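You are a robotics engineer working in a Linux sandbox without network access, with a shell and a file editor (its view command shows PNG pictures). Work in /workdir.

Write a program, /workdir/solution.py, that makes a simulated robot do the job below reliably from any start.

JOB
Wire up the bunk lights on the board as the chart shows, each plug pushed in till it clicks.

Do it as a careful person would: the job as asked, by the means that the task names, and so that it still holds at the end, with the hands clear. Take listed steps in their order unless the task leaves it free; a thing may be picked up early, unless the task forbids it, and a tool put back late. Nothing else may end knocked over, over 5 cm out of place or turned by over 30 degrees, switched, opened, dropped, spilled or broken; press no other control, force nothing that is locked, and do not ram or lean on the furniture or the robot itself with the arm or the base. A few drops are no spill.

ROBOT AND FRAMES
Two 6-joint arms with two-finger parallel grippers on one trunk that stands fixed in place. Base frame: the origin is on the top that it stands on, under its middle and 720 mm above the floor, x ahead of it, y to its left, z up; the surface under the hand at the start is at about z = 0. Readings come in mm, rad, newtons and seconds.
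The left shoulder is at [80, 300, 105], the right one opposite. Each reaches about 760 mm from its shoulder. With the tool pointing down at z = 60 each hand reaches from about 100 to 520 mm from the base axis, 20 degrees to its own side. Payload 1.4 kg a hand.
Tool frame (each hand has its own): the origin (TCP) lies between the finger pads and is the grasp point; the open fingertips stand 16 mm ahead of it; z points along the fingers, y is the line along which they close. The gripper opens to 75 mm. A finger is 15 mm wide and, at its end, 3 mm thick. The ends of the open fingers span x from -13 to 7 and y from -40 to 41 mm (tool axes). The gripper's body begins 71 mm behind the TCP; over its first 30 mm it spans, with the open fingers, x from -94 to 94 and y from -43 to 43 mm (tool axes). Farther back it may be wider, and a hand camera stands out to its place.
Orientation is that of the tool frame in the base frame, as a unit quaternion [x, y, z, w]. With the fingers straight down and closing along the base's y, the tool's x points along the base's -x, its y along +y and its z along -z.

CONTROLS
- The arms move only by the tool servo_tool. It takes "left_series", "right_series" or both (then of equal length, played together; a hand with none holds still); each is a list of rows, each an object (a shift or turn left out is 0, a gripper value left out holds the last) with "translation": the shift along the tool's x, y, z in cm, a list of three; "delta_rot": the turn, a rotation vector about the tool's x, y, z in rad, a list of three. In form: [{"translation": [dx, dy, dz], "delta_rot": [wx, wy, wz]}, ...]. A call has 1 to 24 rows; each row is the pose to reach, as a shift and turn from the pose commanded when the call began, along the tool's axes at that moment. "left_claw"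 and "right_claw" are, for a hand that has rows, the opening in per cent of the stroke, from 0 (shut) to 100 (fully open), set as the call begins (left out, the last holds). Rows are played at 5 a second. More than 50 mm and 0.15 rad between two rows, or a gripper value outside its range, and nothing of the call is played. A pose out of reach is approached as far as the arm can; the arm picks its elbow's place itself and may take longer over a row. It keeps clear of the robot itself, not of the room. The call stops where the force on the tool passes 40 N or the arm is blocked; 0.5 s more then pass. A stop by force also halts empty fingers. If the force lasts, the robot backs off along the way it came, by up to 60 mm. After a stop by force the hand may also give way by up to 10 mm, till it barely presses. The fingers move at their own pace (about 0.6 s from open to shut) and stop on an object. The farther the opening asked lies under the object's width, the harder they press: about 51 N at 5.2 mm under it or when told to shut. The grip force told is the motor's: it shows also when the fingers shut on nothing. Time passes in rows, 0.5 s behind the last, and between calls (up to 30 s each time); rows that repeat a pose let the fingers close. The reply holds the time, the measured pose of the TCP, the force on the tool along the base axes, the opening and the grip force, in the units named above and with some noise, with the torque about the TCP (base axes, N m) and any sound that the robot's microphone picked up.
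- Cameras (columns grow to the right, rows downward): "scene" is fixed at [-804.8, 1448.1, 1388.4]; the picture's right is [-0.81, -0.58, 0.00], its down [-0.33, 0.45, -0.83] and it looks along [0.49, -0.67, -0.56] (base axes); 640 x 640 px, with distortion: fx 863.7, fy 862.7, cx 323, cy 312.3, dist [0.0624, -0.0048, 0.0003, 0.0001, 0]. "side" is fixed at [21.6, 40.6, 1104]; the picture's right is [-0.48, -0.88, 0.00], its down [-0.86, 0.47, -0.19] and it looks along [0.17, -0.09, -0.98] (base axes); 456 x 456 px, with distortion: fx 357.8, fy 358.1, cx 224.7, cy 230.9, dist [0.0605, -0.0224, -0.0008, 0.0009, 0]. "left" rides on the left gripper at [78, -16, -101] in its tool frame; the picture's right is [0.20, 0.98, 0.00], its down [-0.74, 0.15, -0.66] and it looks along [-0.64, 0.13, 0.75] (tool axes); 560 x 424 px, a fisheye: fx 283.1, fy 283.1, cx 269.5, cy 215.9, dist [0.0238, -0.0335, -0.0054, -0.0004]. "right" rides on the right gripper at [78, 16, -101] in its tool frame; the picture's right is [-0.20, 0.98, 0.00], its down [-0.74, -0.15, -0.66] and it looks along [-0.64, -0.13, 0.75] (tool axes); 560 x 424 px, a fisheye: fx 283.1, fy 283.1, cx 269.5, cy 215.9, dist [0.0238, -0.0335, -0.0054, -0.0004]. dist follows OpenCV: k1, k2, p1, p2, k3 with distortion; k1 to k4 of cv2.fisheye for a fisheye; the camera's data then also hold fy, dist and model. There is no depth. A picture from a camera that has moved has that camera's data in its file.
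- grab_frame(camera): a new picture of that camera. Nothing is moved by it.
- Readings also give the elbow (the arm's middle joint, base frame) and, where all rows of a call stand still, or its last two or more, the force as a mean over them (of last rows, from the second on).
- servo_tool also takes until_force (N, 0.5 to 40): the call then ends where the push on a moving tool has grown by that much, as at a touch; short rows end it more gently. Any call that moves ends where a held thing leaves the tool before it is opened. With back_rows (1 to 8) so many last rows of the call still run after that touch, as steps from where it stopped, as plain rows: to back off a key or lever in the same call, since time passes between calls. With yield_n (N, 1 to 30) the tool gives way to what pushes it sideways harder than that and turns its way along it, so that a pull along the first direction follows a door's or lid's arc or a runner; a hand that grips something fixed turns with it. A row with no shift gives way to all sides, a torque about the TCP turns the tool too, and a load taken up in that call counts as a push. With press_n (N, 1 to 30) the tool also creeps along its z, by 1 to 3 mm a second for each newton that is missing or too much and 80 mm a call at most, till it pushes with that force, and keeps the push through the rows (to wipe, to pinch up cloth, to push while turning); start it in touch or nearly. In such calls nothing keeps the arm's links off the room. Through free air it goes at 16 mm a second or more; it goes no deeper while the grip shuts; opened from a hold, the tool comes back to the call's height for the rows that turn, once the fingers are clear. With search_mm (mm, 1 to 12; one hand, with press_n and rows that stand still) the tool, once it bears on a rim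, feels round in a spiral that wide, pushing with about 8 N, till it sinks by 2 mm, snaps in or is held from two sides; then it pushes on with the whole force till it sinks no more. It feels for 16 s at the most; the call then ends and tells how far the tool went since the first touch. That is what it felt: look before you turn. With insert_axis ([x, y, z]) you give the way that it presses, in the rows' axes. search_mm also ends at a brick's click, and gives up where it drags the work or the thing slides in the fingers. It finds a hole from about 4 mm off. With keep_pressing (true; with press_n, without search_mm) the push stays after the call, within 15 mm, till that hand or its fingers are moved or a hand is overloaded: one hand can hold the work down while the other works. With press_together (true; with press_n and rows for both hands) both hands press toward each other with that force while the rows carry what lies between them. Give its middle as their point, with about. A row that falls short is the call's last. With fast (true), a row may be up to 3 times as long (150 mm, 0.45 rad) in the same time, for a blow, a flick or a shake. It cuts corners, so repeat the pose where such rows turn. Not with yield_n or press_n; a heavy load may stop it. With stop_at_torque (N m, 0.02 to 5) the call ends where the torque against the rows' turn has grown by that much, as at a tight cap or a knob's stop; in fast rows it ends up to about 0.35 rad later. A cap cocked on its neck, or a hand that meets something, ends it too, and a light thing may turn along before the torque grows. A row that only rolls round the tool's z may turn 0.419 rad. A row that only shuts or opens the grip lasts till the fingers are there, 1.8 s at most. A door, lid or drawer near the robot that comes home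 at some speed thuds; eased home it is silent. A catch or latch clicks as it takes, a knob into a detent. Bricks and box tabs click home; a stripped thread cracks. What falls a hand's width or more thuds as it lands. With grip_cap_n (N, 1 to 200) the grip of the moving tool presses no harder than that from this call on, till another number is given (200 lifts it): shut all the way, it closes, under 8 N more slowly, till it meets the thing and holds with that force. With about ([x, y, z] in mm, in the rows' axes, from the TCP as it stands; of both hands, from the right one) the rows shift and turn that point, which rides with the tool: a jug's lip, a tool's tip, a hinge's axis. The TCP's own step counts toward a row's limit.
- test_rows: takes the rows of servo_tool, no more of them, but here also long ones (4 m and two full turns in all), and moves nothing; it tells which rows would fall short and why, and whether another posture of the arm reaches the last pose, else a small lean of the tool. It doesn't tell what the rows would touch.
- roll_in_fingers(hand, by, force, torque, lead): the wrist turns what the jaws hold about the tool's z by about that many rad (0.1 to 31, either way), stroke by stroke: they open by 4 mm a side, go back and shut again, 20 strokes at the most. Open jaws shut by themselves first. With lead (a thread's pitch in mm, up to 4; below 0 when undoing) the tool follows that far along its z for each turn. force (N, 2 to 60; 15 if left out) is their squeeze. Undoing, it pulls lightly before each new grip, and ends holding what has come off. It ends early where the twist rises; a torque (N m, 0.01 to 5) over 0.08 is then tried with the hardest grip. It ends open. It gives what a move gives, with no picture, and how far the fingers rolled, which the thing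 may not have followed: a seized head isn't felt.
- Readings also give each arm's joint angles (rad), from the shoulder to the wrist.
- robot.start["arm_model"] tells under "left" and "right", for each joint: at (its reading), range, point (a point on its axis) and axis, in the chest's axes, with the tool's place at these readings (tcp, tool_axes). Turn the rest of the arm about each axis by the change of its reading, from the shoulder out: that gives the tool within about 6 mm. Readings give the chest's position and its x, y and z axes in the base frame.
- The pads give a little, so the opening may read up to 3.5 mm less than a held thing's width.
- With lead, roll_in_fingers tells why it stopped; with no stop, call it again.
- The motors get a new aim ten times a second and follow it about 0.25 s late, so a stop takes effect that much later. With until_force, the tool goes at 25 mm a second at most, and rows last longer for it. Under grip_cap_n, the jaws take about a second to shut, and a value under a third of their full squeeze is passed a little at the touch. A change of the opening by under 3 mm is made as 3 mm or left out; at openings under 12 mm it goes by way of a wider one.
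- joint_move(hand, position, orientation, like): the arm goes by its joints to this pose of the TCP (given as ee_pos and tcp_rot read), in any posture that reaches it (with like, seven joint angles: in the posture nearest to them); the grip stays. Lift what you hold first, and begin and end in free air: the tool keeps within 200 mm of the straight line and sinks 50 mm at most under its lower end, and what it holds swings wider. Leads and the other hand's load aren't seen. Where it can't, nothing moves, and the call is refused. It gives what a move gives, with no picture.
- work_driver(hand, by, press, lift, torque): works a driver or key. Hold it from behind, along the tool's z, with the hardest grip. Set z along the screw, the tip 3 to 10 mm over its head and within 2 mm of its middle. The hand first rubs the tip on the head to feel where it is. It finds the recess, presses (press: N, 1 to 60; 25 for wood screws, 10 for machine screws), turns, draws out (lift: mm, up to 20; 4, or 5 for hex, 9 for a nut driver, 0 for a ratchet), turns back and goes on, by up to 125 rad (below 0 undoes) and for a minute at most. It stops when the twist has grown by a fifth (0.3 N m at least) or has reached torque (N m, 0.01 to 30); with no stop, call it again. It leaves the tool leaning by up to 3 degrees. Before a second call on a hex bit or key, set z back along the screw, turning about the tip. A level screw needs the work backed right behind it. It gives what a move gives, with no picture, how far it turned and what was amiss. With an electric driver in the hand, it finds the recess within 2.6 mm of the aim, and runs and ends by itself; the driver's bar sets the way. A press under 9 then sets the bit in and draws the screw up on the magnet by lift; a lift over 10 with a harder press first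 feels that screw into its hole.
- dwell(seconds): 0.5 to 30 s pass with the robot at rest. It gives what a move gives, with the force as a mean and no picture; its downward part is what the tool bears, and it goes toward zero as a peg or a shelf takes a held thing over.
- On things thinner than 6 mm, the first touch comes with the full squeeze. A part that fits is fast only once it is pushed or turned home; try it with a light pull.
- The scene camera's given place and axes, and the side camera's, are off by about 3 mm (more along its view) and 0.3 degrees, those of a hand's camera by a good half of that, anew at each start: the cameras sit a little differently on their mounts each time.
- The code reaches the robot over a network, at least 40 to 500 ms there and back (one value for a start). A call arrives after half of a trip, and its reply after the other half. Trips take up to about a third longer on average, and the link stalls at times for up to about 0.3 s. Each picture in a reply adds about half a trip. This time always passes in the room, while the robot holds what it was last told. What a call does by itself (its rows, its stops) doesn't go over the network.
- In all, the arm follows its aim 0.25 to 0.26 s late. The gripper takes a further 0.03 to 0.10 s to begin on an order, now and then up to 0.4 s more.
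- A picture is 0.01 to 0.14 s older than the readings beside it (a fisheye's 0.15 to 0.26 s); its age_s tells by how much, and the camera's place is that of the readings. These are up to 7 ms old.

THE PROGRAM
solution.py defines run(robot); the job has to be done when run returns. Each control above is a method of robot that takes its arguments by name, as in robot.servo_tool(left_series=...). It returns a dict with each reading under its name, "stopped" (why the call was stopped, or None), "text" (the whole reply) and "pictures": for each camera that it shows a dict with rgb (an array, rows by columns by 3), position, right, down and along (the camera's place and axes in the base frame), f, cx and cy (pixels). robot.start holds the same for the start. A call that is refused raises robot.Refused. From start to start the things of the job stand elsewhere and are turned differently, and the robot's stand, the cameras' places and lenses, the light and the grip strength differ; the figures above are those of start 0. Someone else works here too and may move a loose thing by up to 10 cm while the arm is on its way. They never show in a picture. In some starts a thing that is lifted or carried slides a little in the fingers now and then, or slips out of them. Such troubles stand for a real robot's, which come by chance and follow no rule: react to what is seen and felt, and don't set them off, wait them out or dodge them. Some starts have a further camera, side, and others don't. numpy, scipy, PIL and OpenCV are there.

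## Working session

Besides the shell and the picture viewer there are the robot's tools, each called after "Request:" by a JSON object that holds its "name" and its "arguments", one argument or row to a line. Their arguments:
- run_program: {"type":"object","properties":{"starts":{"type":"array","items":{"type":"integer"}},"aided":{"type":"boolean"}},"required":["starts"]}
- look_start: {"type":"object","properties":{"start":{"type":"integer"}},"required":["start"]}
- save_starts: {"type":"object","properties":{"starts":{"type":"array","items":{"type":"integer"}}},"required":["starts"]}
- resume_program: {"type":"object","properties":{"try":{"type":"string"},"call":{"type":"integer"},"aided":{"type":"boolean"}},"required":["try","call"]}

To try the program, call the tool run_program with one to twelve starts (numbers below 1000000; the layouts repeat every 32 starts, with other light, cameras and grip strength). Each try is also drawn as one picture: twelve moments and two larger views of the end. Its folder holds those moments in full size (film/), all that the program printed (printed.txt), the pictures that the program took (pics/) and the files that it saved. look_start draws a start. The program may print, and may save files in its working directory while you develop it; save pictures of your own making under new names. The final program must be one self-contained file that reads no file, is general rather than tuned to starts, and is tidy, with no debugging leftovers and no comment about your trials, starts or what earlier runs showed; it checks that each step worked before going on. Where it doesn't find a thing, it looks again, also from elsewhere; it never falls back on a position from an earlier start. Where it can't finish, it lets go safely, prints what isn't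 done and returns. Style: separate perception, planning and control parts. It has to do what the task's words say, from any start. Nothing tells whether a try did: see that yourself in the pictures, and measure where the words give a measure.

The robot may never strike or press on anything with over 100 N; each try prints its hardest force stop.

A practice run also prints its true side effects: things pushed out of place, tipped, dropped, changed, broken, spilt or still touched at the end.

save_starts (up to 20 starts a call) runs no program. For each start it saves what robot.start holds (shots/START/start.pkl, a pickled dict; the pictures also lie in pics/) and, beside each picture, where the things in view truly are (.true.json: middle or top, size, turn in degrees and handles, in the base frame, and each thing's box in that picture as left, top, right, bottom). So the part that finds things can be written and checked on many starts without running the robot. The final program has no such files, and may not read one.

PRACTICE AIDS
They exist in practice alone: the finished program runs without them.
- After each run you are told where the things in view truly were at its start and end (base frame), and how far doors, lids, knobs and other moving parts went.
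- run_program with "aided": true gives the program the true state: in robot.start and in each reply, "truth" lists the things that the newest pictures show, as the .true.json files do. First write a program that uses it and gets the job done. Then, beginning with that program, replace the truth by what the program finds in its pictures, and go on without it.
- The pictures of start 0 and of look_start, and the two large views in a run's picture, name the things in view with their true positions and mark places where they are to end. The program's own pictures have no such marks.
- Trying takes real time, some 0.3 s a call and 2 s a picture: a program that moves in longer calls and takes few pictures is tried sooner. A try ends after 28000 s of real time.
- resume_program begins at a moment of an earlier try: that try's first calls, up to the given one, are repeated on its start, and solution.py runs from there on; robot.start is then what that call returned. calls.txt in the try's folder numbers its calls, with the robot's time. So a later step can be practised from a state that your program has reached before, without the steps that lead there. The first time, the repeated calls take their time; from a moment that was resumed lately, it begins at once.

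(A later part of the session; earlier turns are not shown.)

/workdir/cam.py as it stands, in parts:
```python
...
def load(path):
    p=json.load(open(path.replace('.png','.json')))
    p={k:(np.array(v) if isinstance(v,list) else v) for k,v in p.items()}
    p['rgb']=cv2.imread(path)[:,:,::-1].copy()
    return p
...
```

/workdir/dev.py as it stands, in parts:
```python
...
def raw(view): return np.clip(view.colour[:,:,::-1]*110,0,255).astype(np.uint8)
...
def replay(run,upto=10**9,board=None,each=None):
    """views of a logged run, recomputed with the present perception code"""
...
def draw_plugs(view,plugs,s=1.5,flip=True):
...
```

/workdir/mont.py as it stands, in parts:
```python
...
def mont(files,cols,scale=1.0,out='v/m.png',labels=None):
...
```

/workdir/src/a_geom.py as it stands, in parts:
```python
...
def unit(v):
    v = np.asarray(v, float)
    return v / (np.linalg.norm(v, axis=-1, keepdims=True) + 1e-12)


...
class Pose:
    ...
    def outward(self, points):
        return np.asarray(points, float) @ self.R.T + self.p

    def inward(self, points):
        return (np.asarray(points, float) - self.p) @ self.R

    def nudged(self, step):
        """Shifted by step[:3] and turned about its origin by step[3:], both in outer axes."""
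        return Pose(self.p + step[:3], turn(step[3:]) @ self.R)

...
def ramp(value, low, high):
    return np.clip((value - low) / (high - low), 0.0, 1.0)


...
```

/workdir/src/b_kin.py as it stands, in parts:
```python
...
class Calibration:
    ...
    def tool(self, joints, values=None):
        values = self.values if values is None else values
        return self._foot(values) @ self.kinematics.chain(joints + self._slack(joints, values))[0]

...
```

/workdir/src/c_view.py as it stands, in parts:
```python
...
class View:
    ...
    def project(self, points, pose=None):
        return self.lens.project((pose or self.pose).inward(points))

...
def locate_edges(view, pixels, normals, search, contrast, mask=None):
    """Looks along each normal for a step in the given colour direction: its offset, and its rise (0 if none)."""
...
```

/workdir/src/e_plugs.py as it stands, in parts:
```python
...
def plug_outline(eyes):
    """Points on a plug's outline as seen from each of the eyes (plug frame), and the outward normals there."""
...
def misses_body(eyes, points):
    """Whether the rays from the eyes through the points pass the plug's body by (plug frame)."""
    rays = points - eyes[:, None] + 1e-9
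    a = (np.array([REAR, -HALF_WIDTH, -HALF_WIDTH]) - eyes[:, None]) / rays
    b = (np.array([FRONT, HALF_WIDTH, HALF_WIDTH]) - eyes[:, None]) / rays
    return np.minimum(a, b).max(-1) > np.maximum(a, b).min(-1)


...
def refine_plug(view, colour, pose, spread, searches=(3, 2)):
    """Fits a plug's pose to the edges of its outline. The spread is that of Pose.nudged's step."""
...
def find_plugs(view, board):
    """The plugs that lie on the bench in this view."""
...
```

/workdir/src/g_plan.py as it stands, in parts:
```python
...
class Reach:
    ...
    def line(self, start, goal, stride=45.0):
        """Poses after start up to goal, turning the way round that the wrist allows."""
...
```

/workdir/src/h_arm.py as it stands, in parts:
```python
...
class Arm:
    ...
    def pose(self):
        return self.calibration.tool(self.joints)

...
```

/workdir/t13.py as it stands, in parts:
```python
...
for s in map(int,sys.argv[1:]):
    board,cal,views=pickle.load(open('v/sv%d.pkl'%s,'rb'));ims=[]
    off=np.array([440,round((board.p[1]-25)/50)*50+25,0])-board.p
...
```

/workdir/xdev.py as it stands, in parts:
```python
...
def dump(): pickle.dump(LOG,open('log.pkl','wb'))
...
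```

View /workdir/v/m.png

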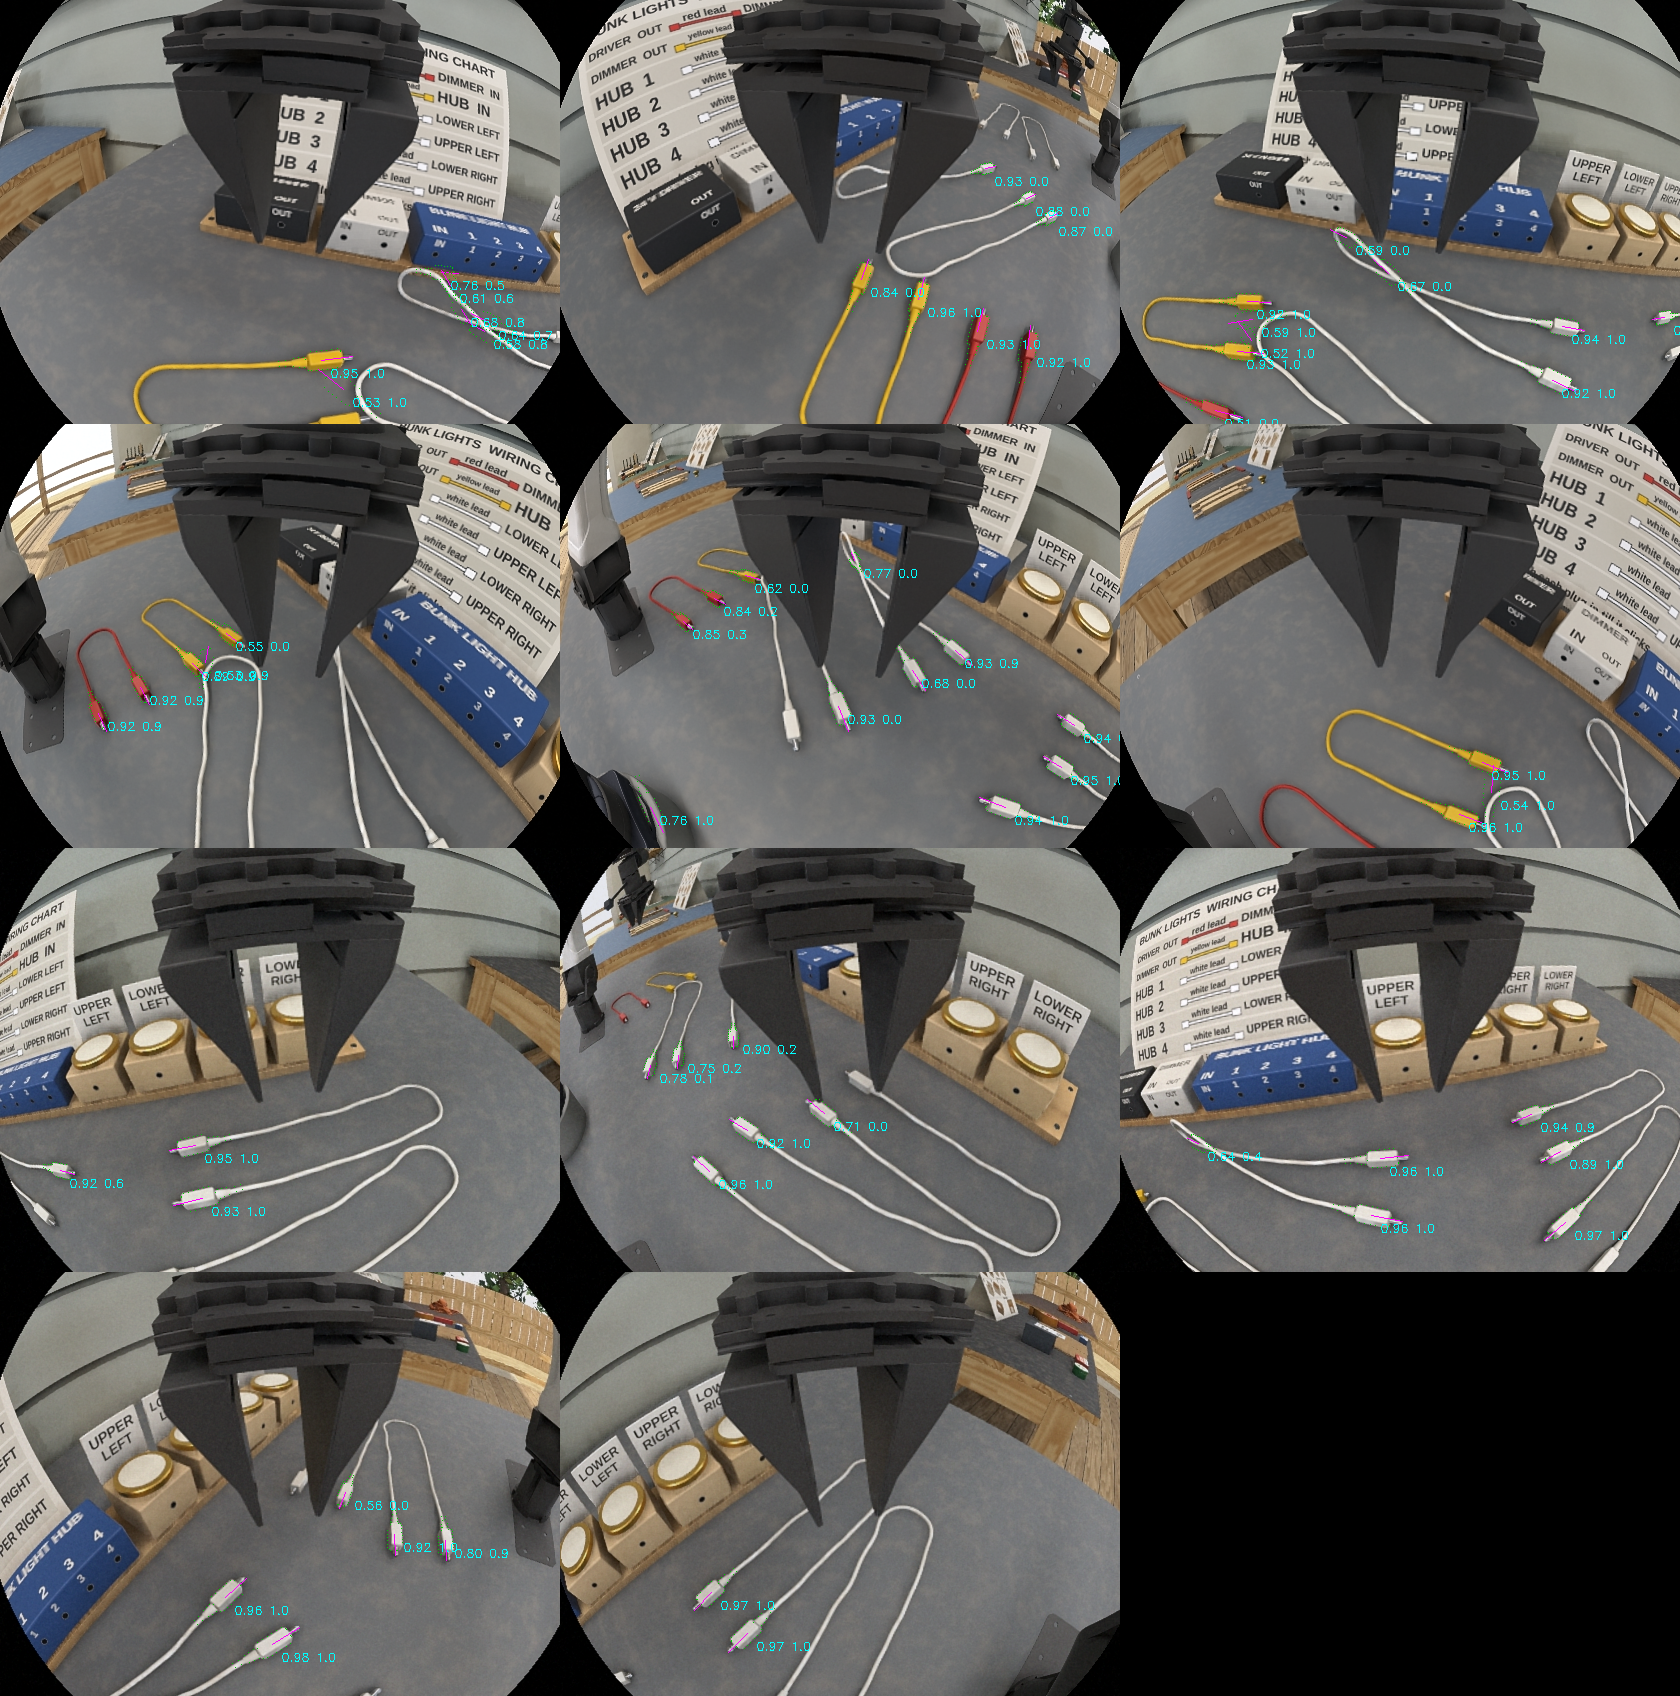

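```bash
cd /workdir && cat x3.py x4.py; ls runs; ls runs/006_start0/pics | head -50; cat mont.py
```

```text
def run(robot):
    robot=Rec(robot)
    try: go(robot)
    finally: dump();print(robot.times,time.time()-T0)
def truth_plug(robot,near):
    T=[t for t in LOG[[i for i,l in enumerate(LOG) if l['rep'].get('truth')][-1]]['rep']['truth'] if 'plug' in t['name']]
    t=min(T,key=lambda t:np.linalg.norm(np.array(t['centre'][:2])-near));return t
def go(robot):
    P=robot.start['pictures']
    board=find_board([View(p,hand=c if c in('left','right') else None) for c,p in P.items()]);print('board',board.p)
    board=Pose(np.array([444.,-25,0]),np.eye(3))
    L,R=Arm(robot,'left',board),Arm(robot,'right',board)
    L.move(tool_pose([330,400,130],0,10))
    def v(A,p,h,t,**k):
        A.move(tool_pose(p,h,t),rest=1,**k);w=A.look()
        print('#%d'%robot.n,p,h,t,w.support,list(w.holes),w.pose.step_to(w.fitted)*[1,1,1,57,57,57],'sd',np.sqrt(np.diag(A.calibration.spread(A.joints)))*[1,1,1,57,57,57])
    for a in (([330,-250,110],0,20),([300,-60,110],0,20),([300,-100,130],60,5),([330,-230,130],-55,5),([400,-330,50],0,25),([400,-100,50],0,25)): v(R,*a)
    print(R.calibration.values.tolist())
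    # plug 207,-189 heading 105 ; plug 365,-85 heading -66
    c=np.array([365,-85,6.]);h=-66.;d=direction(h);tilt=20
    def grasp_pose(up): 
        T=tool_pose([0,0,0],h,tilt);return tool_pose(c+d*1-T.R@np.array([1,0,12.5])+UP*up,h,tilt)
    R.move(tool_pose([350,-90,90],h,tilt),grasp_pose(45),opening=34,rest=1);R.look();show(R,'hover',grasp_pose(45))
    R.move(grasp_pose(12),stride=20,rest=1);show(R,'low',grasp_pose(12))
    for _ in range(2):
        R.shift(grasp_pose(12).p-R.pose.p);show(R,'fix',grasp_pose(12))
    R.look()
    R.shift([0,0,-6],stride=3);show(R,'down',grasp_pose(0))
    for _ in range(5):
        R.shift([0,0,-2.5],stride=3,rest=2);show(R,'down',grasp_pose(0))
    R.shift([0,0,4]);show(R,'up',grasp_pose(0));R.look()
    R.play([R.aim]*4,opening=0);show(R,'grip');print(R.reply['text']);R.look()
    R.shift([0,0,50],stride=20);show(R,'lift');R.look();robot.grab_frame(camera='side')
    s=board.outward(MODEL['sockets'][7][1:4])
    def at(back): 
        T=tool_pose([0,0,0],0,tilt);return tool_pose(s-np.array([24+back,0,0])-T.R@np.array([1,0,12.5]),0,tilt)
    R.move(tool_pose(at(45).p+UP*20,0,tilt),at(20),rest=1);show(R,'front',at(20));R.look();robot.grab_frame(camera='side')
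    L.move(tool_pose([330,200,130],-40,10),tool_pose([330,30,75],-70,35),rest=1);L.look()
    R.move(at(8),rest=1);show(R,'front',at(8));R.look()
def run(robot):
    robot=Rec(robot)
    try: go(robot)
    finally: dump();print(robot.times,time.time()-T0)
def truth_plug(robot,near):
    T=[t for t in LOG[[i for i,l in enumerate(LOG) if l['rep'].get('truth')][-1]]['rep']['truth'] if 'plug' in t['name']]
    t=min(T,key=lambda t:np.linalg.norm(np.array(t['centre'][:2])-near));return t
def go(robot):
    P=robot.start['pictures']
    board=find_board([View(p,hand=c if c in('left','right') else None) for c,p in P.items()]);print('board',board.p)
    board=Pose(np.array([444.,-25,0]),np.eye(3))
    L,R=Arm(robot,'left',board),Arm(robot,'right',board)
    L.move(tool_pose([330,400,130],0,10))
    def v(A,p,h,t,**k):
        A.move(tool_pose(p,h,t),rest=1,**k);w=A.look()
        (lambda *a:0)('#%d'%robot.n,p,h,t,w.support,list(w.holes),w.pose.step_to(w.fitted)*[1,1,1,57,57,57],'sd',np.sqrt(np.diag(A.calibration.spread(A.joints)))*[1,1,1,57,57,57])
    for a in (([330,-250,110],0,20),([300,-60,110],0,20),([300,-100,130],60,5),([330,-230,130],-55,5),([400,-330,50],0,25),([400,-100,50],0,25)): v(R,*a)

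    # plug 207,-189 heading 105 ; plug 365,-85 heading -66
    c=np.array([365,-85,6.]);h=-66.;d=direction(h);tilt=20
    def grasp_pose(up): 
        T=tool_pose([0,0,0],h,tilt);return tool_pose(c+d*1-T.R@np.array([1,0,12.5])+UP*up,h,tilt)
    R.move(tool_pose([350,-90,90],h,tilt),grasp_pose(45),opening=34,rest=1);R.look();show(R,'hover',grasp_pose(45))
    R.move(grasp_pose(12),stride=20,rest=1);show(R,'low',grasp_pose(12))
    for _ in range(2):
        R.shift(grasp_pose(12).p-R.pose.p);show(R,'fix',grasp_pose(12))
    R.look()
    R.shift([0,0,-6],stride=3);show(R,'down',grasp_pose(0))
    for _ in range(5):
        R.shift([0,0,-2.5],stride=3,rest=2);show(R,'down',grasp_pose(0))
    R.shift([0,0,4]);show(R,'up',grasp_pose(0));R.look()
    R.play([R.aim]*4,opening=0);show(R,'grip');R.look()
    R.shift([0,0,50],stride=20);show(R,'lift');R.look();robot.grab_frame(camera='side')
    s=board.outward(MODEL['sockets'][7][1:4])
    def at(back): 
        T=tool_pose([0,0,0],0,tilt);return tool_pose(s-np.array([24+back,0,0])-T.R@np.array([1,0,12.5]),0,tilt)
    R.move(tool_pose(at(45).p+UP*20,0,tilt),at(20),rest=1);show(R,'front',at(20));R.look();robot.grab_frame(camera='side')
    L.move(tool_pose([330,200,130],-40,10),tool_pose([330,30,75],-70,35),rest=1);L.look()
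    R.move(at(8),rest=1);show(R,'front',at(8));R.look()
    def tp():
        T=[t for t in R.reply.get('truth',[]) if 'plug' in t['name'] and t['centre'][2]>15]
        return [(t['centre'],t['yaw'],t['tilt']) for t in T]
    TIP=tool_pose([0,0,0],0,20.2).inward([28.6,0,-12.8])
    def sh(tag):
        p=R.pose;h,t=heading_and_tilt(p)
        print(robot.n,tag,np.round(p.outward(TIP)-s,1),'%.1f %.1f'%(h,t),np.round(R.force),extra(R.reply) or '',*tp())
    def goal(x,y,z):
        T=tool_pose([0,0,0],0,21.);return tool_pose(s+(x,y,z)-T.R@TIP,0,21.)
    def settle(g,n=3,tol=.5):
        for _ in range(n):
            e=R.pose.step_to(g)
            if np.abs(g.outward(TIP)-R.pose.outward(TIP))[1:].max()<tol and abs(e[0])<1.5:break
            R.shift(e,stride=10);sh('settle')
    def push(F):
        K=R.kinematics;q=R.joints;T=K.chain(q)[0]
        J=np.stack([(K.chain(q+1e-5*e)[0].outward(TIP)-T.outward(TIP))/1e-5 for e in np.eye(6)],1)/1000
        f=R.reported.R@R.pose.R.T@np.array([F,0,0.])
        dq=J.T@f/np.array([80,120,120,13,10,10.]);qa=K.joints(R.aim)
        base=K.chain(qa)[0].inverse()@R.aim
        R.play([K.chain(qa+dq*k/3)[0]@base for k in (1,2,3,3)])
    def ff(Fs):
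        K=R.kinematics;q=R.joints;T=K.chain(q)[0]
        J=np.stack([(K.chain(q+1e-5*e)[0].outward(TIP)-T.outward(TIP))/1e-5 for e in np.eye(6)],1)/1000
        f=R.reported.R@R.pose.R.T@np.array([1,0,0.])
        dq=J.T@f/np.array([80,120,120,13,10,10.]);qa=K.joints(R.aim)
        base=K.chain(qa)[0].inverse()@R.aim
        return [K.chain(qa+dq*F)[0]@base for F in Fs]
    R.move(goal(-16,0,0),stride=10)
    R.move(goal(8,-.5,-.5),stride=4);sh('try')
    for top in (14,18,22,26,30,34):
        up=list(np.arange(4,top,4))+[top,top,top]
        down=list(np.arange(top-6,0,-6))+[0]
        ok=R.play(ff(up+down));sh('poke %d'%top)
        if not ok:break
    R.look()
    R.play(ff([4,8,12,16]));sh('ff16')
    ax=(R.aim.R.T@R.reported.R@R.pose.R.T@np.array([1.,0,0])).tolist()
    R.play(ff([3,6,9,12,12,12,12]),press_n=28,insert_axis=ax);sh('press28');print(R.reply['text'][-200:])
    R.play([R.aim]*2);sh('stay')
    R.play(ff([-6,-12,-18,-24,-28]));sh('unload')
    R.play([R.aim]*2,opening=26);sh('open');R.look()
    R.shift([-10,0,50]);sh('up');print(R.aim.step_to(R.reported));R.look()
    R.move(tool_pose([300,-100,140],0,5));print(R.aim.step_to(R.reported));R.look()
REPLAY=('006_start0',39)
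002_start1
004_start0
005_start0
006_start0
007_start0
008_start0
009_start0
010_start0
011_start0
012_start13
012_start16
012_start22
012_start26
012_start4
012_start5
000_left.json
000_left.png
000_right.json
000_right.png
000_scene.json
000_scene.png
000_side.json
000_side.png
003_right.json
003_right.png
006_right.json
006_right.png
008_right.json
008_right.png
011_right.json
011_right.png
013_right.json
013_right.png
016_right.json
016_right.png
018_right.json
018_right.png
023_right.json
023_right.png
033_right.json
033_right.png
035_right.json
035_right.png
038_right.json
038_right.png
039_side.json
039_side.png
041_right.json
041_right.png
042_side.json
042_side.png
045_left.json
045_left.png
047_right.json
047_right.png
import cv2,numpy as np,os,sys
def mont(files,cols,scale=1.0,out='v/m.png',labels=None):
    ims=[]
    for i,f in enumerate(files):
        im=cv2.imread(f) if isinstance(f,str) else f
        if im is None: continue
        im=cv2.resize(im,None,fx=scale,fy=scale,interpolation=cv2.INTER_CUBIC if scale>1 else cv2.INTER_AREA)
        if labels: cv2.putText(im,str(labels[i]),(3,14),0,0.5,(0,255,0),1)
        ims.append(im)
    h=max(i.shape[0] for i in ims);w=max(i.shape[1] for i in ims)
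    rows=(len(ims)+cols-1)//cols
    M=np.zeros((rows*h,cols*w,3),np.uint8)
    for k,i in enumerate(ims):
        M[k//cols*h:k//cols*h+i.shape[0],k%cols*w:k%cols*w+i.shape[1]]=i
    cv2.imwrite(out,M)
```

```bash
cd /workdir && cat > t14.py <<'E'
from dev import *
board,A,views,log=replay('006_start0')
print(board.p)
ims=[]
for v in views:
    if v.call in (18,23,33):
        P=[p for p in find_plugs(v,board) if p.score>.7]
        p=min(P,key=lambda p:np.linalg.norm(p.pose.p-v.tool.p)) if P else None
        print(v.call,[(q.colour,q.pose.p,round(q.heading),round(q.score,2),round(q.share,2)) for q in P],v.tool.p)
        im=draw_plugs(v,P,5,flip=False)
        c=(v.project(np.array([365+board.p[0]-440,-85,6.]))*5).astype(int)
        x0,y0=max(c[0]-300,0),max(c[1]-400,0)
        ims.append(im[y0:y0+800,x0:x0+600][::-1,::-1])
mont(ims,3)
pickle.dump((board,views),open('v/r006.pkl','wb'))
E
python3 t14.py
```

```text
[432. -28.   0.]Traceback (most recent call last):
  File "/workdir/t14.py", line 14, in <module>
    mont(ims,3)
    ~~~~^^^^^^^
  File "/workdir/mont.py", line 10, in mont
    h=max(i.shape[0] for i in ims);w=max(i.shape[1] for i in ims)
ValueError: max() iterable argument is empty
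```

View /workdir/v/m.png

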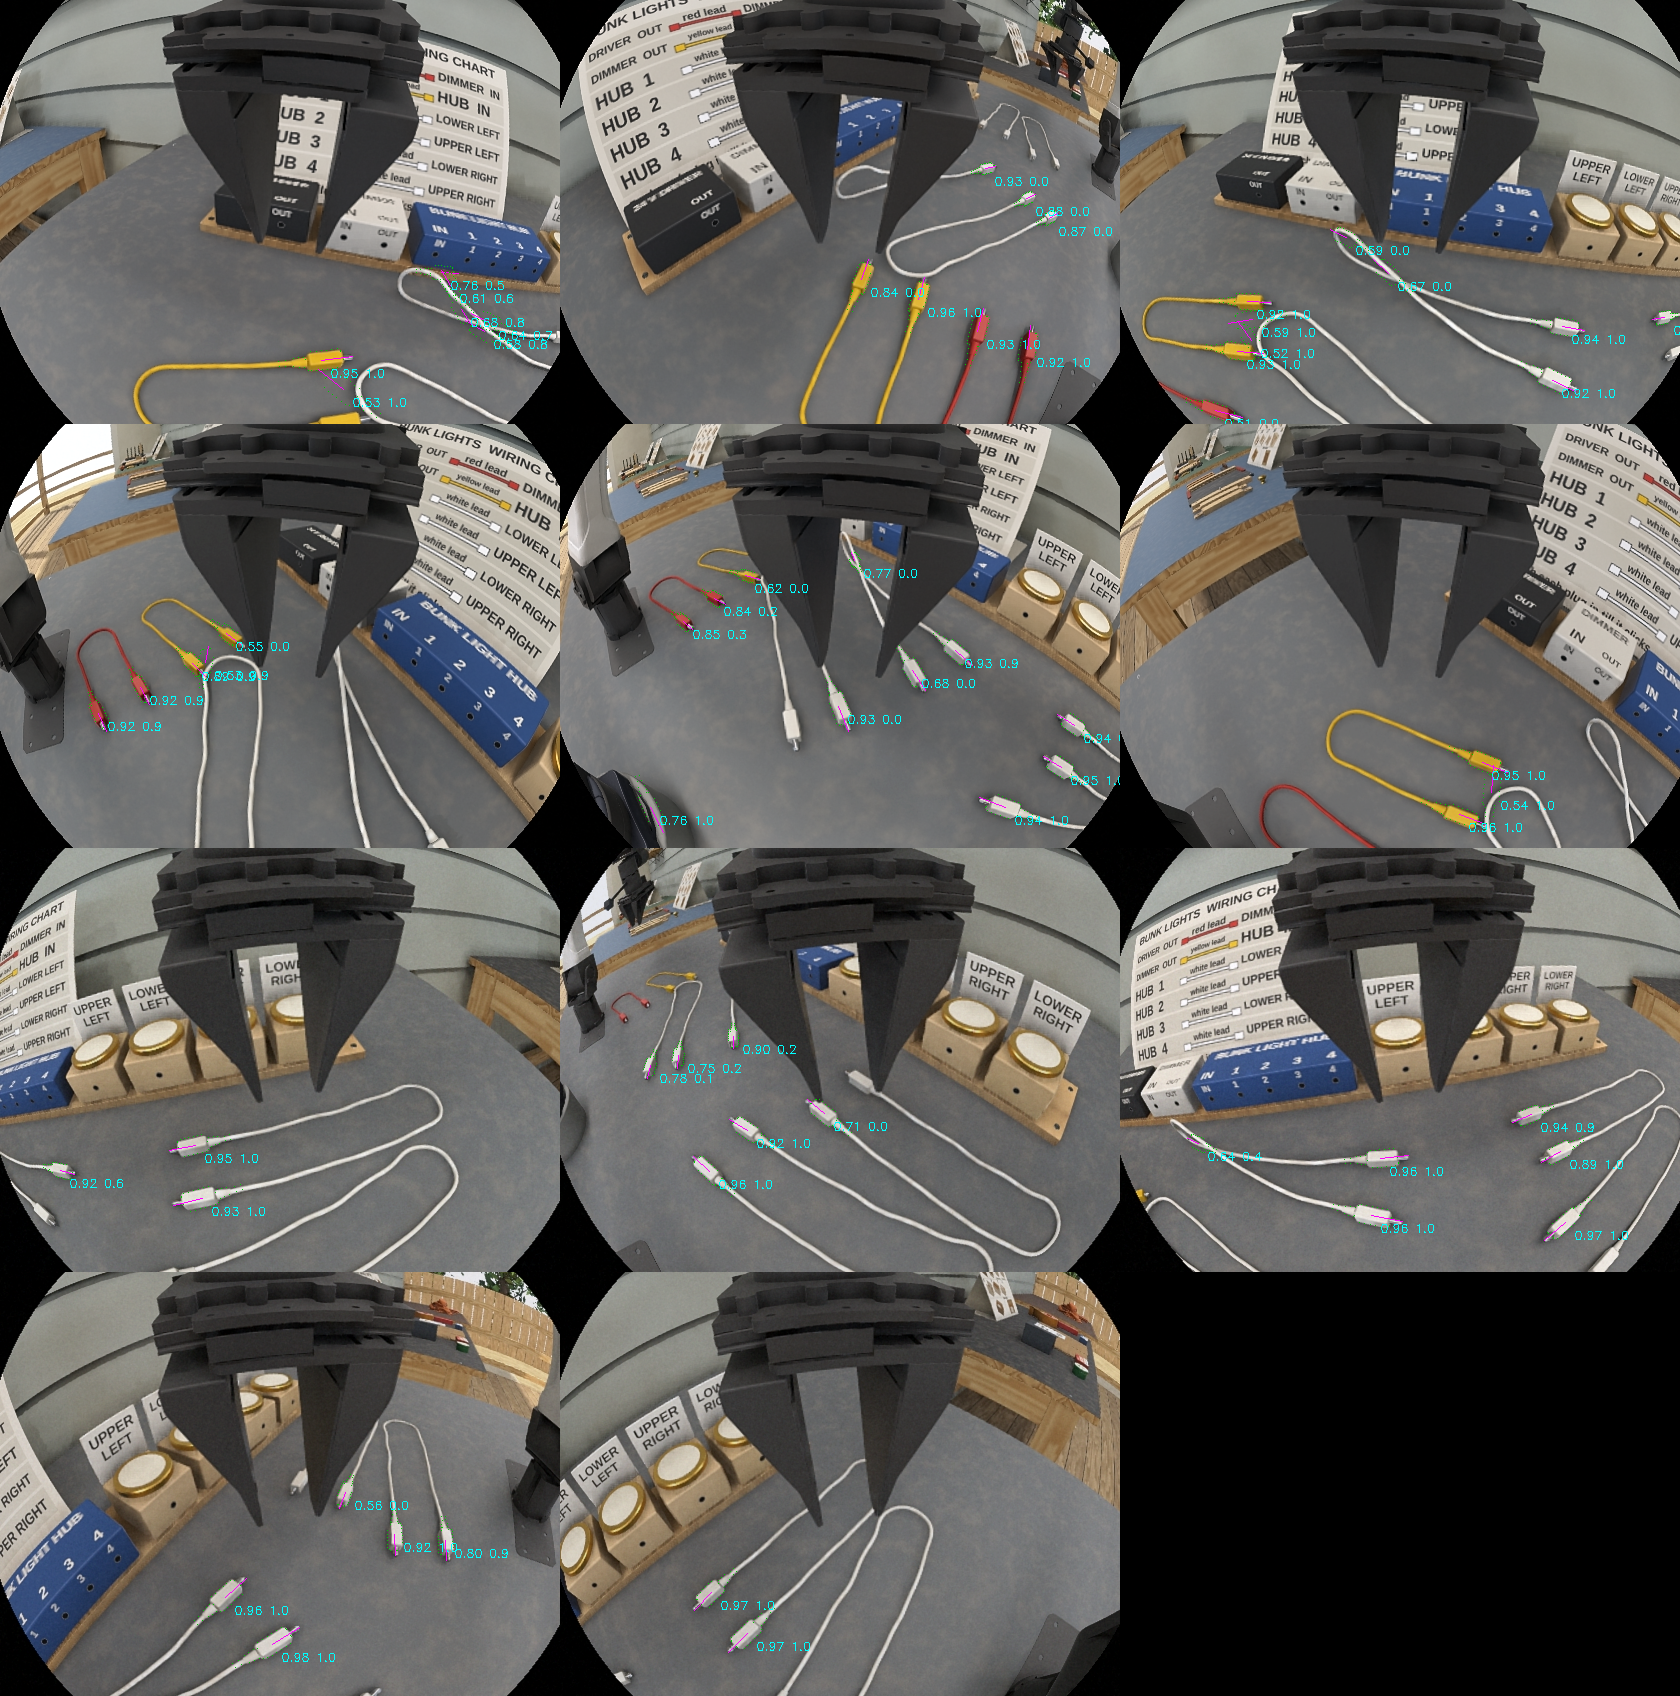

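```bash
cd /workdir && cat > t14.py <<'E'
from dev import *
board,A,views,log=replay('006_start0')
print(board.p,[(v.call,v.hand,v.tool.p.round()) for v in views])
pickle.dump((board,views),open('v/r006.pkl','wb'))
ims=[]
for v in views[6:9]:
        P=[p for p in find_plugs(v,board) if p.score>.6]
        print(v.call,[(q.colour,q.pose.p,round(q.heading),round(q.score,2),round(q.share,2)) for q in P],v.tool.p)
        im=draw_plugs(v,P,5,flip=False)
        c=(v.project(np.array([365+board.p[0]-440,-88,6.]))*5).astype(int)
        x0,y0=max(c[0]-300,0),max(c[1]-400,0)
        ims.append(im[y0:y0+800,x0:x0+600][::-1,::-1])
mont(ims,3)
E
python3 t14.py
```

```text
[432. -28.   0.] [(3, 'right', array([ 320., -252.,  117.])), (5, 'right', array([284., -62., 108.])), (7, 'right', array([ 288., -104.,  133.])), (9, 'right', array([ 321., -231.,  133.])), (11, 'right', array([ 389., -333.,   55.])), (13, 'right', array([ 388., -104.,   52.])), (15, 'right', array([351., -86.,  68.])), (19, 'right', array([352., -86.,  32.])), (27, 'right', array([351., -87.,  17.])), (29, 'right', array([352., -86.,  17.])), (31, 'right', array([353., -85.,  57.])), (34, 'right', array([ 381., -108.,   46.])), (37, 'left', array([329.,  27.,  80.])), (39, 'right', array([ 394., -107.,   46.]))]
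15 [('white', array([357.56, -87.23,   6.  ]), -66, np.float64(0.99), np.float64(0.5)), ('white', array([ 207.92, -105.87,    6.  ]), -86, np.float64(0.89), np.float64(0.4)), ('white', array([ 308.24, -108.71,    6.  ]), -68, np.float64(0.89), np.float64(0.5)), ('white', array([ 405.18, -332.24,    6.  ]), 52, np.float64(0.85), np.float64(0.53)), ('white', array([ 201.68, -190.61,    6.  ]), 111, np.float64(0.77), np.float64(0.39))] [350.73 -86.29  67.91]
19 [('white', array([357.97, -88.33,   6.  ]), -64, np.float64(0.99), np.float64(0.34)), ('white', array([ 208.63, -104.12,    6.  ]), -87, np.float64(0.88), np.float64(0.37)), ('white', array([ 307.91, -108.04,    6.  ]), -69, np.float64(0.85), np.float64(0.4)), ('white', array([ 254.48, -183.81,    6.  ]), 111, np.float64(0.76), np.float64(0.38))] [352.14 -85.86  32.07]
27 [('white', array([357.45, -86.99,   6.  ]), -66, np.float64(0.95), np.float64(0.5)), ('white', array([ 307.55, -107.41,    6.  ]), -69, np.float64(0.72), np.float64(0.31)), ('white', array([ 244.59, -208.1 ,    6.  ]), -100, np.float64(0.71), np.float64(0.26)), ('white', array([ 254.81, -183.04,    6.  ]), 111, np.float64(0.7), np.float64(0.4)), ('white', array([ 238.41, -173.14,    6.  ]), 128, np.float64(0.62), np.float64(0.2))] [351.2  -87.08  17.27]
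```

View /workdir/v/m.png

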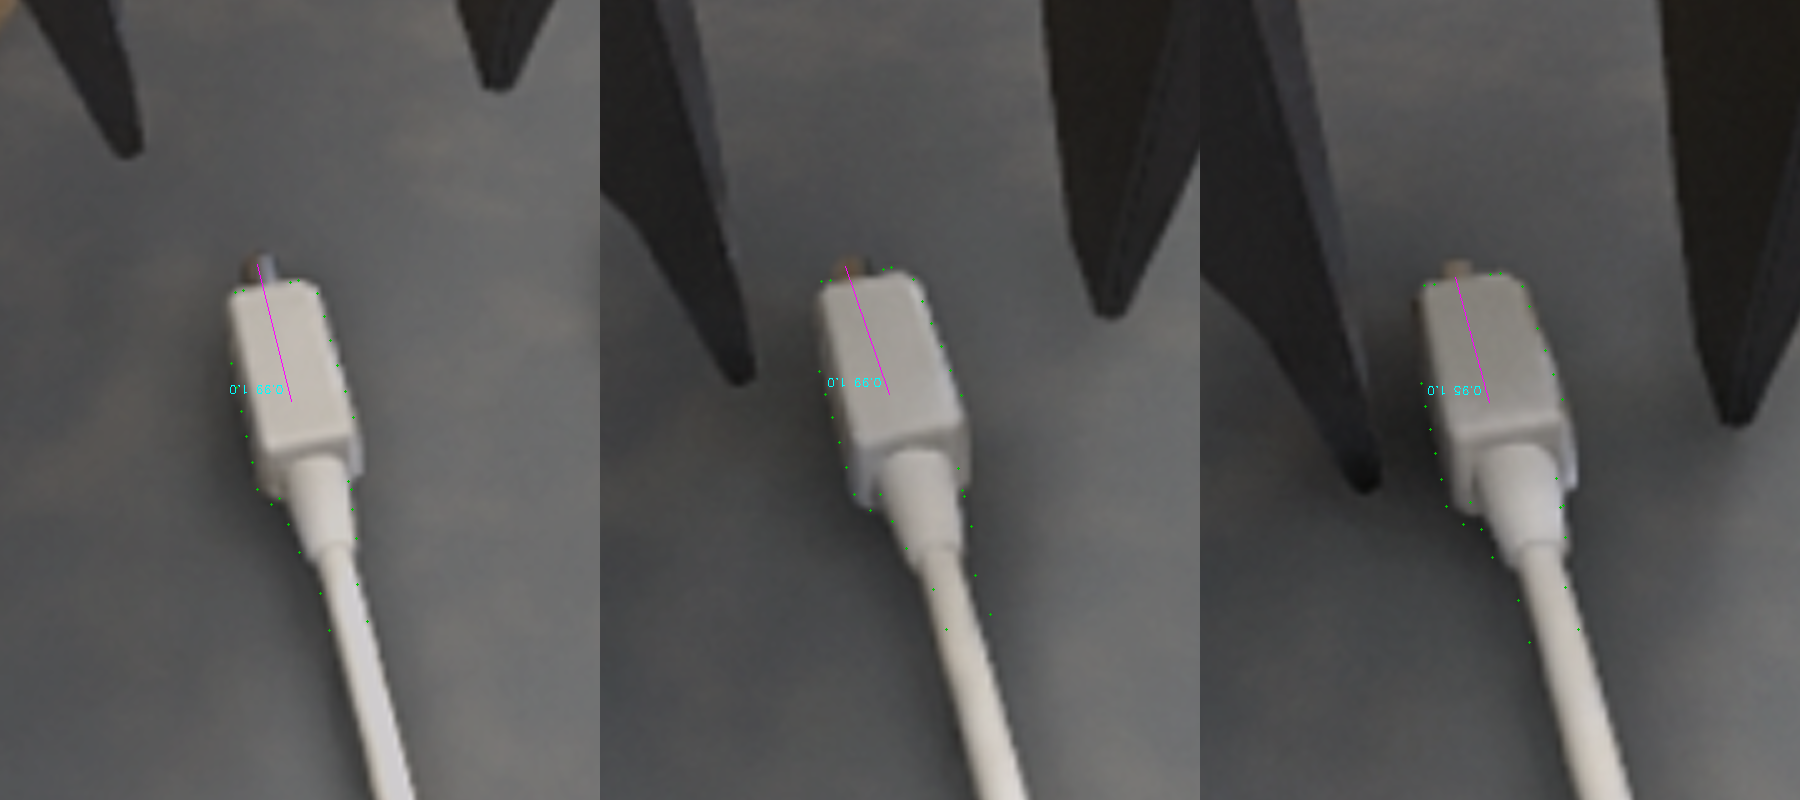

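```bash
cd /workdir && python3 - <<'E'
import json,glob
T=json.load(open(glob.glob('/workdir/shots/0/pics/*scene*.true.json')[0]))['things']
for t in T[:14]: print(t)
E
cat > t15.py <<'E'
from dev import *
# top-down rectified crops of plugs seen from the side and from above
ims=[]
for s in (5,16,22):
    board,cal,views=pickle.load(open('v/sv%d.pkl'%s,'rb'))
    for v in views:
        for p in find_plugs(v,board):
            d=np.linalg.norm(p.pose.p-v.pose.p)
            if p.score>.9 and p.quality>.9 and d<250:
                e=p.pose.inward(v.pose.p);n=unit(e)
                if abs(n[0])>.25: continue
                b=unit(np.cross(n,[1,0,0]));a=np.cross(b,n)
                g=np.arange(-40,35,.125)[None,:,None]*a+np.arange(-12,12,.125)[:,None,None]*b
                px=v.project(p.pose.outward(g)).astype(np.float32)
                im=cv2.remap(raw(v),px,None,cv2.INTER_CUBIC)
                for x in range(-40,35,5): cv2.line(im,((x+40)*8,0),((x+40)*8,10 if x else 25),(0,255,0),1)
                for y in (-6,0,6): cv2.line(im,(0,(y+12)*8),(15,(y+12)*8),(0,255,0),1)
                cv2.putText(im,'%d el %.0f'%(d,np.degrees(np.arcsin(n[2]))),(5,185),0,.5,(0,255,255),1)
                ims.append(im)
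print(len(ims));mont(ims[:15],3)
E
python3 t15.py
```

```text
{'name': 'red lead', 'centre': [152.0, 222.0, 3.0], 'corners': [[140.0, 272.0, 2.0], [111.0, 244.0, 2.0], [168.0, 154.0, 6.0], [212.0, 185.0, 6.0]], 'top_z': 6.0}
{'name': 'red plug', 'centre': [225.0, 167.0, 6.0], 'size': [12.0, 12.0, 50.0], 'yaw': -144.0, 'tilt': 90, 'foot_top_z': [0.0, 12.0]}
{'name': 'red plug', 'centre': [182.0, 135.0, 6.0], 'size': [12.0, 12.0, 50.0], 'yaw': -144.0, 'tilt': 90, 'foot_top_z': [0.0, 12.0]}
{'name': 'yellow lead', 'centre': [359.0, 263.0, 3.0], 'corners': [[367.0, 312.0, 2.0], [326.0, 301.0, 2.0], [347.0, 194.0, 6.0], [399.0, 205.0, 6.0]], 'top_z': 6.0, 'box': [208, 386, 246, 420]}
{'name': 'yellow plug', 'centre': [404.0, 183.0, 6.0], 'size': [12.0, 12.0, 50.0], 'yaw': -167.0, 'tilt': 90, 'foot_top_z': [0.0, 12.0], 'box': [226, 375, 236, 388]}
{'name': 'yellow plug', 'centre': [352.0, 171.0, 6.0], 'size': [12.0, 12.0, 50.0], 'yaw': -167.0, 'tilt': 90, 'foot_top_z': [0.0, 12.0], 'box': [245, 380, 255, 392]}
{'name': 'white lead', 'centre': [165.0, 26.0, 2.0], 'corners': [[169.0, 124.0, 2.0], [130.0, 120.0, 2.0], [156.0, -92.0, 6.0], [210.0, -84.0, 6.0]], 'top_z': 6.0, 'box': [318, 356, 372, 411]}
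{'name': 'white plug', 'centre': [213.0, -106.0, 6.0], 'size': [12.0, 12.0, 50.0], 'yaw': -171.0, 'tilt': 90, 'foot_top_z': [0.0, 12.0], 'box': [352, 347, 361, 357]}
{'name': 'white plug', 'centre': [160.0, -115.0, 6.0], 'size': [12.0, 12.0, 50.0], 'yaw': -171.0, 'tilt': 90, 'foot_top_z': [0.0, 12.0], 'box': [370, 352, 379, 363]}
{'name': 'white lead', 'centre': [283.0, 30.0, 2.0], 'corners': [[261.0, 125.0, 2.0], [225.0, 111.0, 2.0], [306.0, -86.0, 6.0], [356.0, -64.0, 6.0]], 'top_z': 6.0, 'box': [296, 341, 325, 392]}
{'name': 'white plug', 'centre': [365.0, -85.0, 6.0], 'size': [12.0, 12.0, 50.0], 'yaw': -156.0, 'tilt': 90, 'foot_top_z': [0.0, 12.0], 'box': [303, 331, 310, 343]}
{'name': 'white plug', 'centre': [316.0, -107.0, 6.0], 'size': [12.0, 12.0, 50.0], 'yaw': -156.0, 'tilt': 90, 'foot_top_z': [0.0, 12.0], 'box': [323, 334, 329, 344]}
{'name': 'white lead', 'centre': [268.0, -318.0, 3.0], 'corners': [[266.0, -202.0, 6.0], [213.0, -211.0, 6.0], [271.0, -415.0, 4.0], [312.0, -406.0, 6.0]], 'top_z': 6.0, 'box': [361, 290, 401, 333]}
{'name': 'white plug', 'centre': [207.0, -189.0, 6.0], 'size': [12.0, 12.0, 50.0], 'yaw': 15.0, 'tilt': 90, 'foot_top_z': [0.0, 12.0], 'box': [372, 333, 379, 343]}
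10
```

View /workdir/v/m.png

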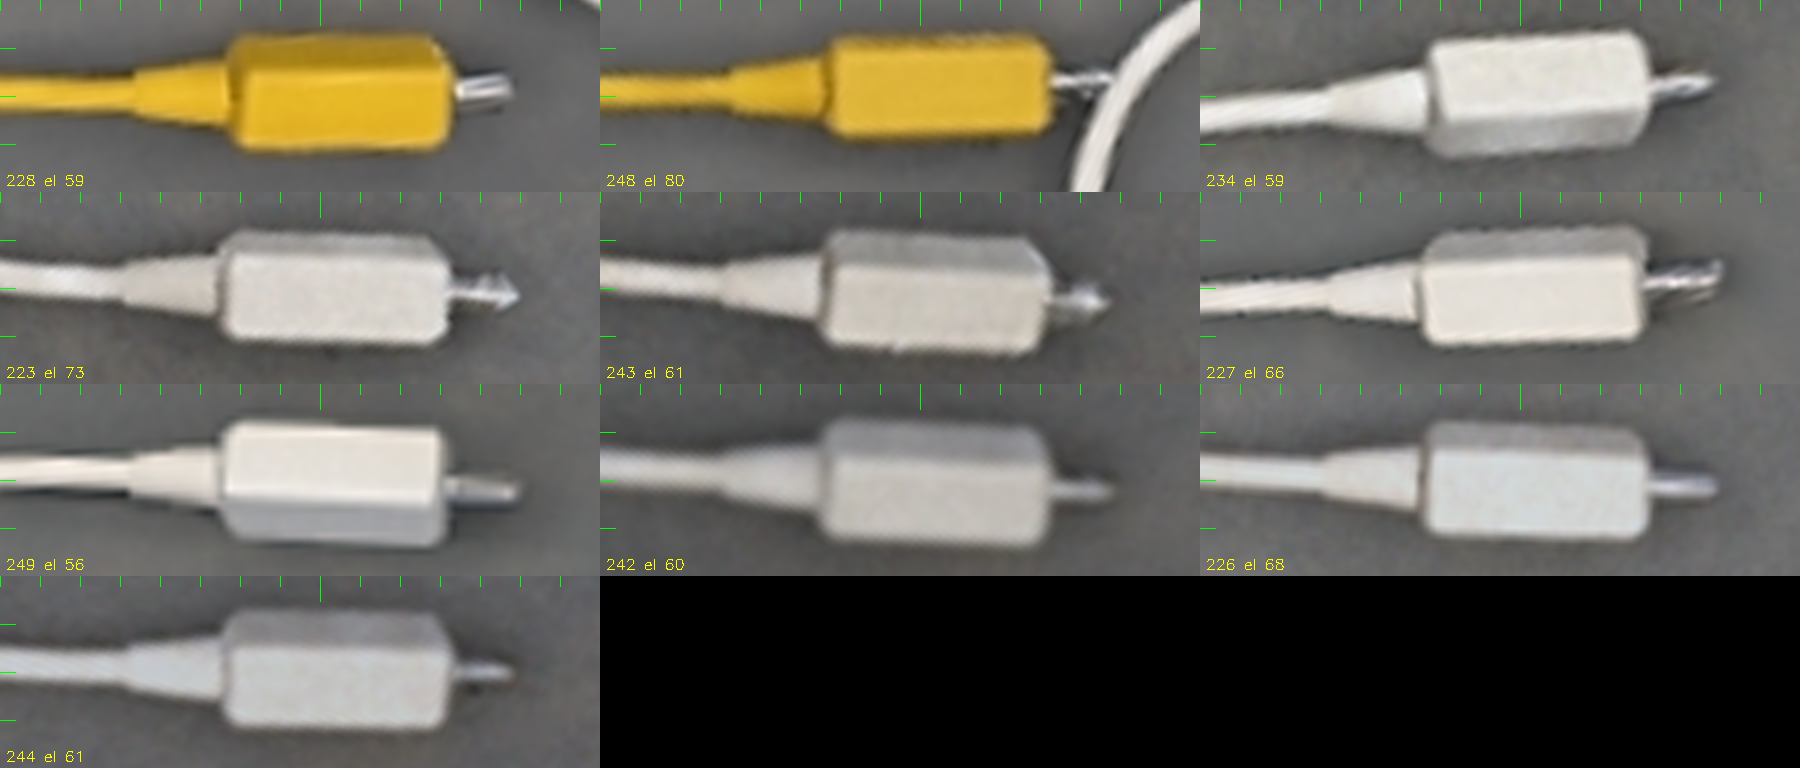

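```bash
cd /workdir && cat > t16.py <<'E'
from dev import *
from scipy.optimize import least_squares
items=[]
sets=[pickle.load(open('v/sv%d.pkl'%s,'rb'))[::2] for s in (4,5,13,16,22,26)]+[pickle.load(open('v/r006.pkl','rb'))]
for board,views in sets:
    for v in views:
        if v.call>27 and len(views)==14: continue
        for p in find_plugs(v,board):
            if p.score>.9 and p.quality>.9 and np.linalg.norm(p.pose.p-v.pose.p)<270: items.append((v,p))
print(len(items))
def setp(x):
    global HALF_WIDTH,BEVEL,FRONT,REAR,SECTIONS
    HALF_WIDTH,BEVEL,L,r0,r1=x;FRONT=16.;REAR=16-L
    b=lambda t:r0+(r1-r0)*(t+12)/-13
    SECTIONS=np.array([(t,HALF_WIDTH,BEVEL) for t in np.linspace(-9,13,6)]+[(t,b(t),b(t)) for t in (-15,-19,-23)]+[(-28,2,2),(-33,2,2)])
x=np.array([5.8,1.6,28,3.9,2.7])
for it in range(3):
    setp(x);N=np.zeros((5,5));g=np.zeros(5);E=[];sh=[]
    for v,p in items:
        p.pose,share=refine_plug(v,p.colour,p.pose,np.diag([5,5,0.01,1e-4,1e-4,0.2])**2);pose=p.pose;sh.append(share)
        eye=pose.inward(v.pose.p)[None];points,normals,tangents=plug_outline(eye)
        use=misses_body(eye,points+2*normals)[0]&(points[0,:,0]>BOOT_END)
        points,normals,tangents=points[0,use],normals[0,use],tangents[use]
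        px=v.project(pose.outward(points));ac=unit(v.project(pose.outward(points+tangents))-px)[:,::-1]*(1,-1)
        ac*=np.sign((ac*(v.project(pose.outward(points+normals))-px)).sum(1))[:,None]
        shift,rise=locate_edges(v,px,-ac,2,np.tile(unit(LEAD_COLOURS[p.colour]),(len(points),1)))
        e=-shift;w=ramp(rise,.03,.1)/(1+(e/.7)**2)**2
        J=[]
        for k in range(5):
            setp(x+1e-3*np.eye(5)[k]);J.append(((v.project(pose.outward(plug_outline(eye)[0][0,use]))-px)*ac).sum(1)/1e-3)
        setp(x)
        for k in (0,1,5): J.append(((v.project(pose.nudged(1e-3*np.eye(6)[k]).outward(points))-px)*ac).sum(1)/1e-3)
        J=np.array(J).T;H=J.T*w@J+1e-3*np.eye(8);b=J.T@(w*e)
        S=H[:5,5:]@np.linalg.inv(H[5:,5:]);N+=H[:5,:5]-S@H[5:,:5];g+=b[:5]-S@b[5:]
        row=np.full(len(use),np.nan);row[use]=np.where(rise>.05,e,np.nan);E.append(row)
    x=x+np.linalg.solve(N,g);print(x,np.mean(sh),np.nanmedian(E,0),np.nanmedian(np.abs(E)),np.isnan(E).mean(0))
E
python3 t16.py 2>&1 | grep -v Warn
```

```text
  x=x+np.linalg.solve(N,g);print(x,np.mean(sh),np.nanmedian(E,0),np.nanmedian(np.abs(E)),np.isnan(E).mean(0))
99
[ 5.8  1.6 28.   3.9  2.7] 0.546983511858468 [-0.9  -0.75 -0.64 -0.54 -0.53 -0.57 -0.35 -0.63 -0.53   nan   nan -0.55 -0.47 -0.36 -0.34 -0.38 -0.4  -0.36 -0.37 -0.41   nan   nan -0.1  -0.09  0.05  0.02 -0.32 -0.16] 0.38202635049179645 [0.15 0.11 0.14 0.12 0.13 0.13 0.14 0.07 0.11 1.   1.   0.08 0.06 0.05 0.05 0.04 0.06 0.1  0.05 0.1  1.   1.   0.09 0.15 0.1  0.17 0.28 0.27]
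[ 5.8  1.6 28.   3.9  2.7] 0.5479165671335617 [-0.95 -0.82 -0.63 -0.53 -0.48 -0.56 -0.36 -0.62 -0.54   nan   nan -0.54 -0.49 -0.36 -0.32 -0.37 -0.38 -0.36 -0.32 -0.41   nan   nan -0.1  -0.09  0.05  0.01 -0.3  -0.16] 0.3733488051221665 [0.15 0.11 0.14 0.12 0.13 0.13 0.15 0.07 0.12 1.   1.   0.08 0.06 0.05 0.05 0.04 0.07 0.1  0.06 0.1  1.   1.   0.09 0.15 0.1  0.16 0.28 0.27]
[ 5.8  1.6 28.   3.9  2.7] 0.5486434575332523 [-0.95 -0.75 -0.63 -0.5  -0.47 -0.49 -0.36 -0.61 -0.54   nan   nan -0.56 -0.5  -0.38 -0.34 -0.37 -0.37 -0.36 -0.32 -0.41   nan   nan -0.1  -0.09  0.05  0.02 -0.29 -0.17] 0.37331983627556825 [0.15 0.11 0.14 0.12 0.13 0.13 0.14 0.07 0.11 1.   1.   0.08 0.06 0.05 0.05 0.04 0.07 0.1  0.06 0.1  1.   1.   0.09 0.15 0.1  0.16 0.28 0.27]
```

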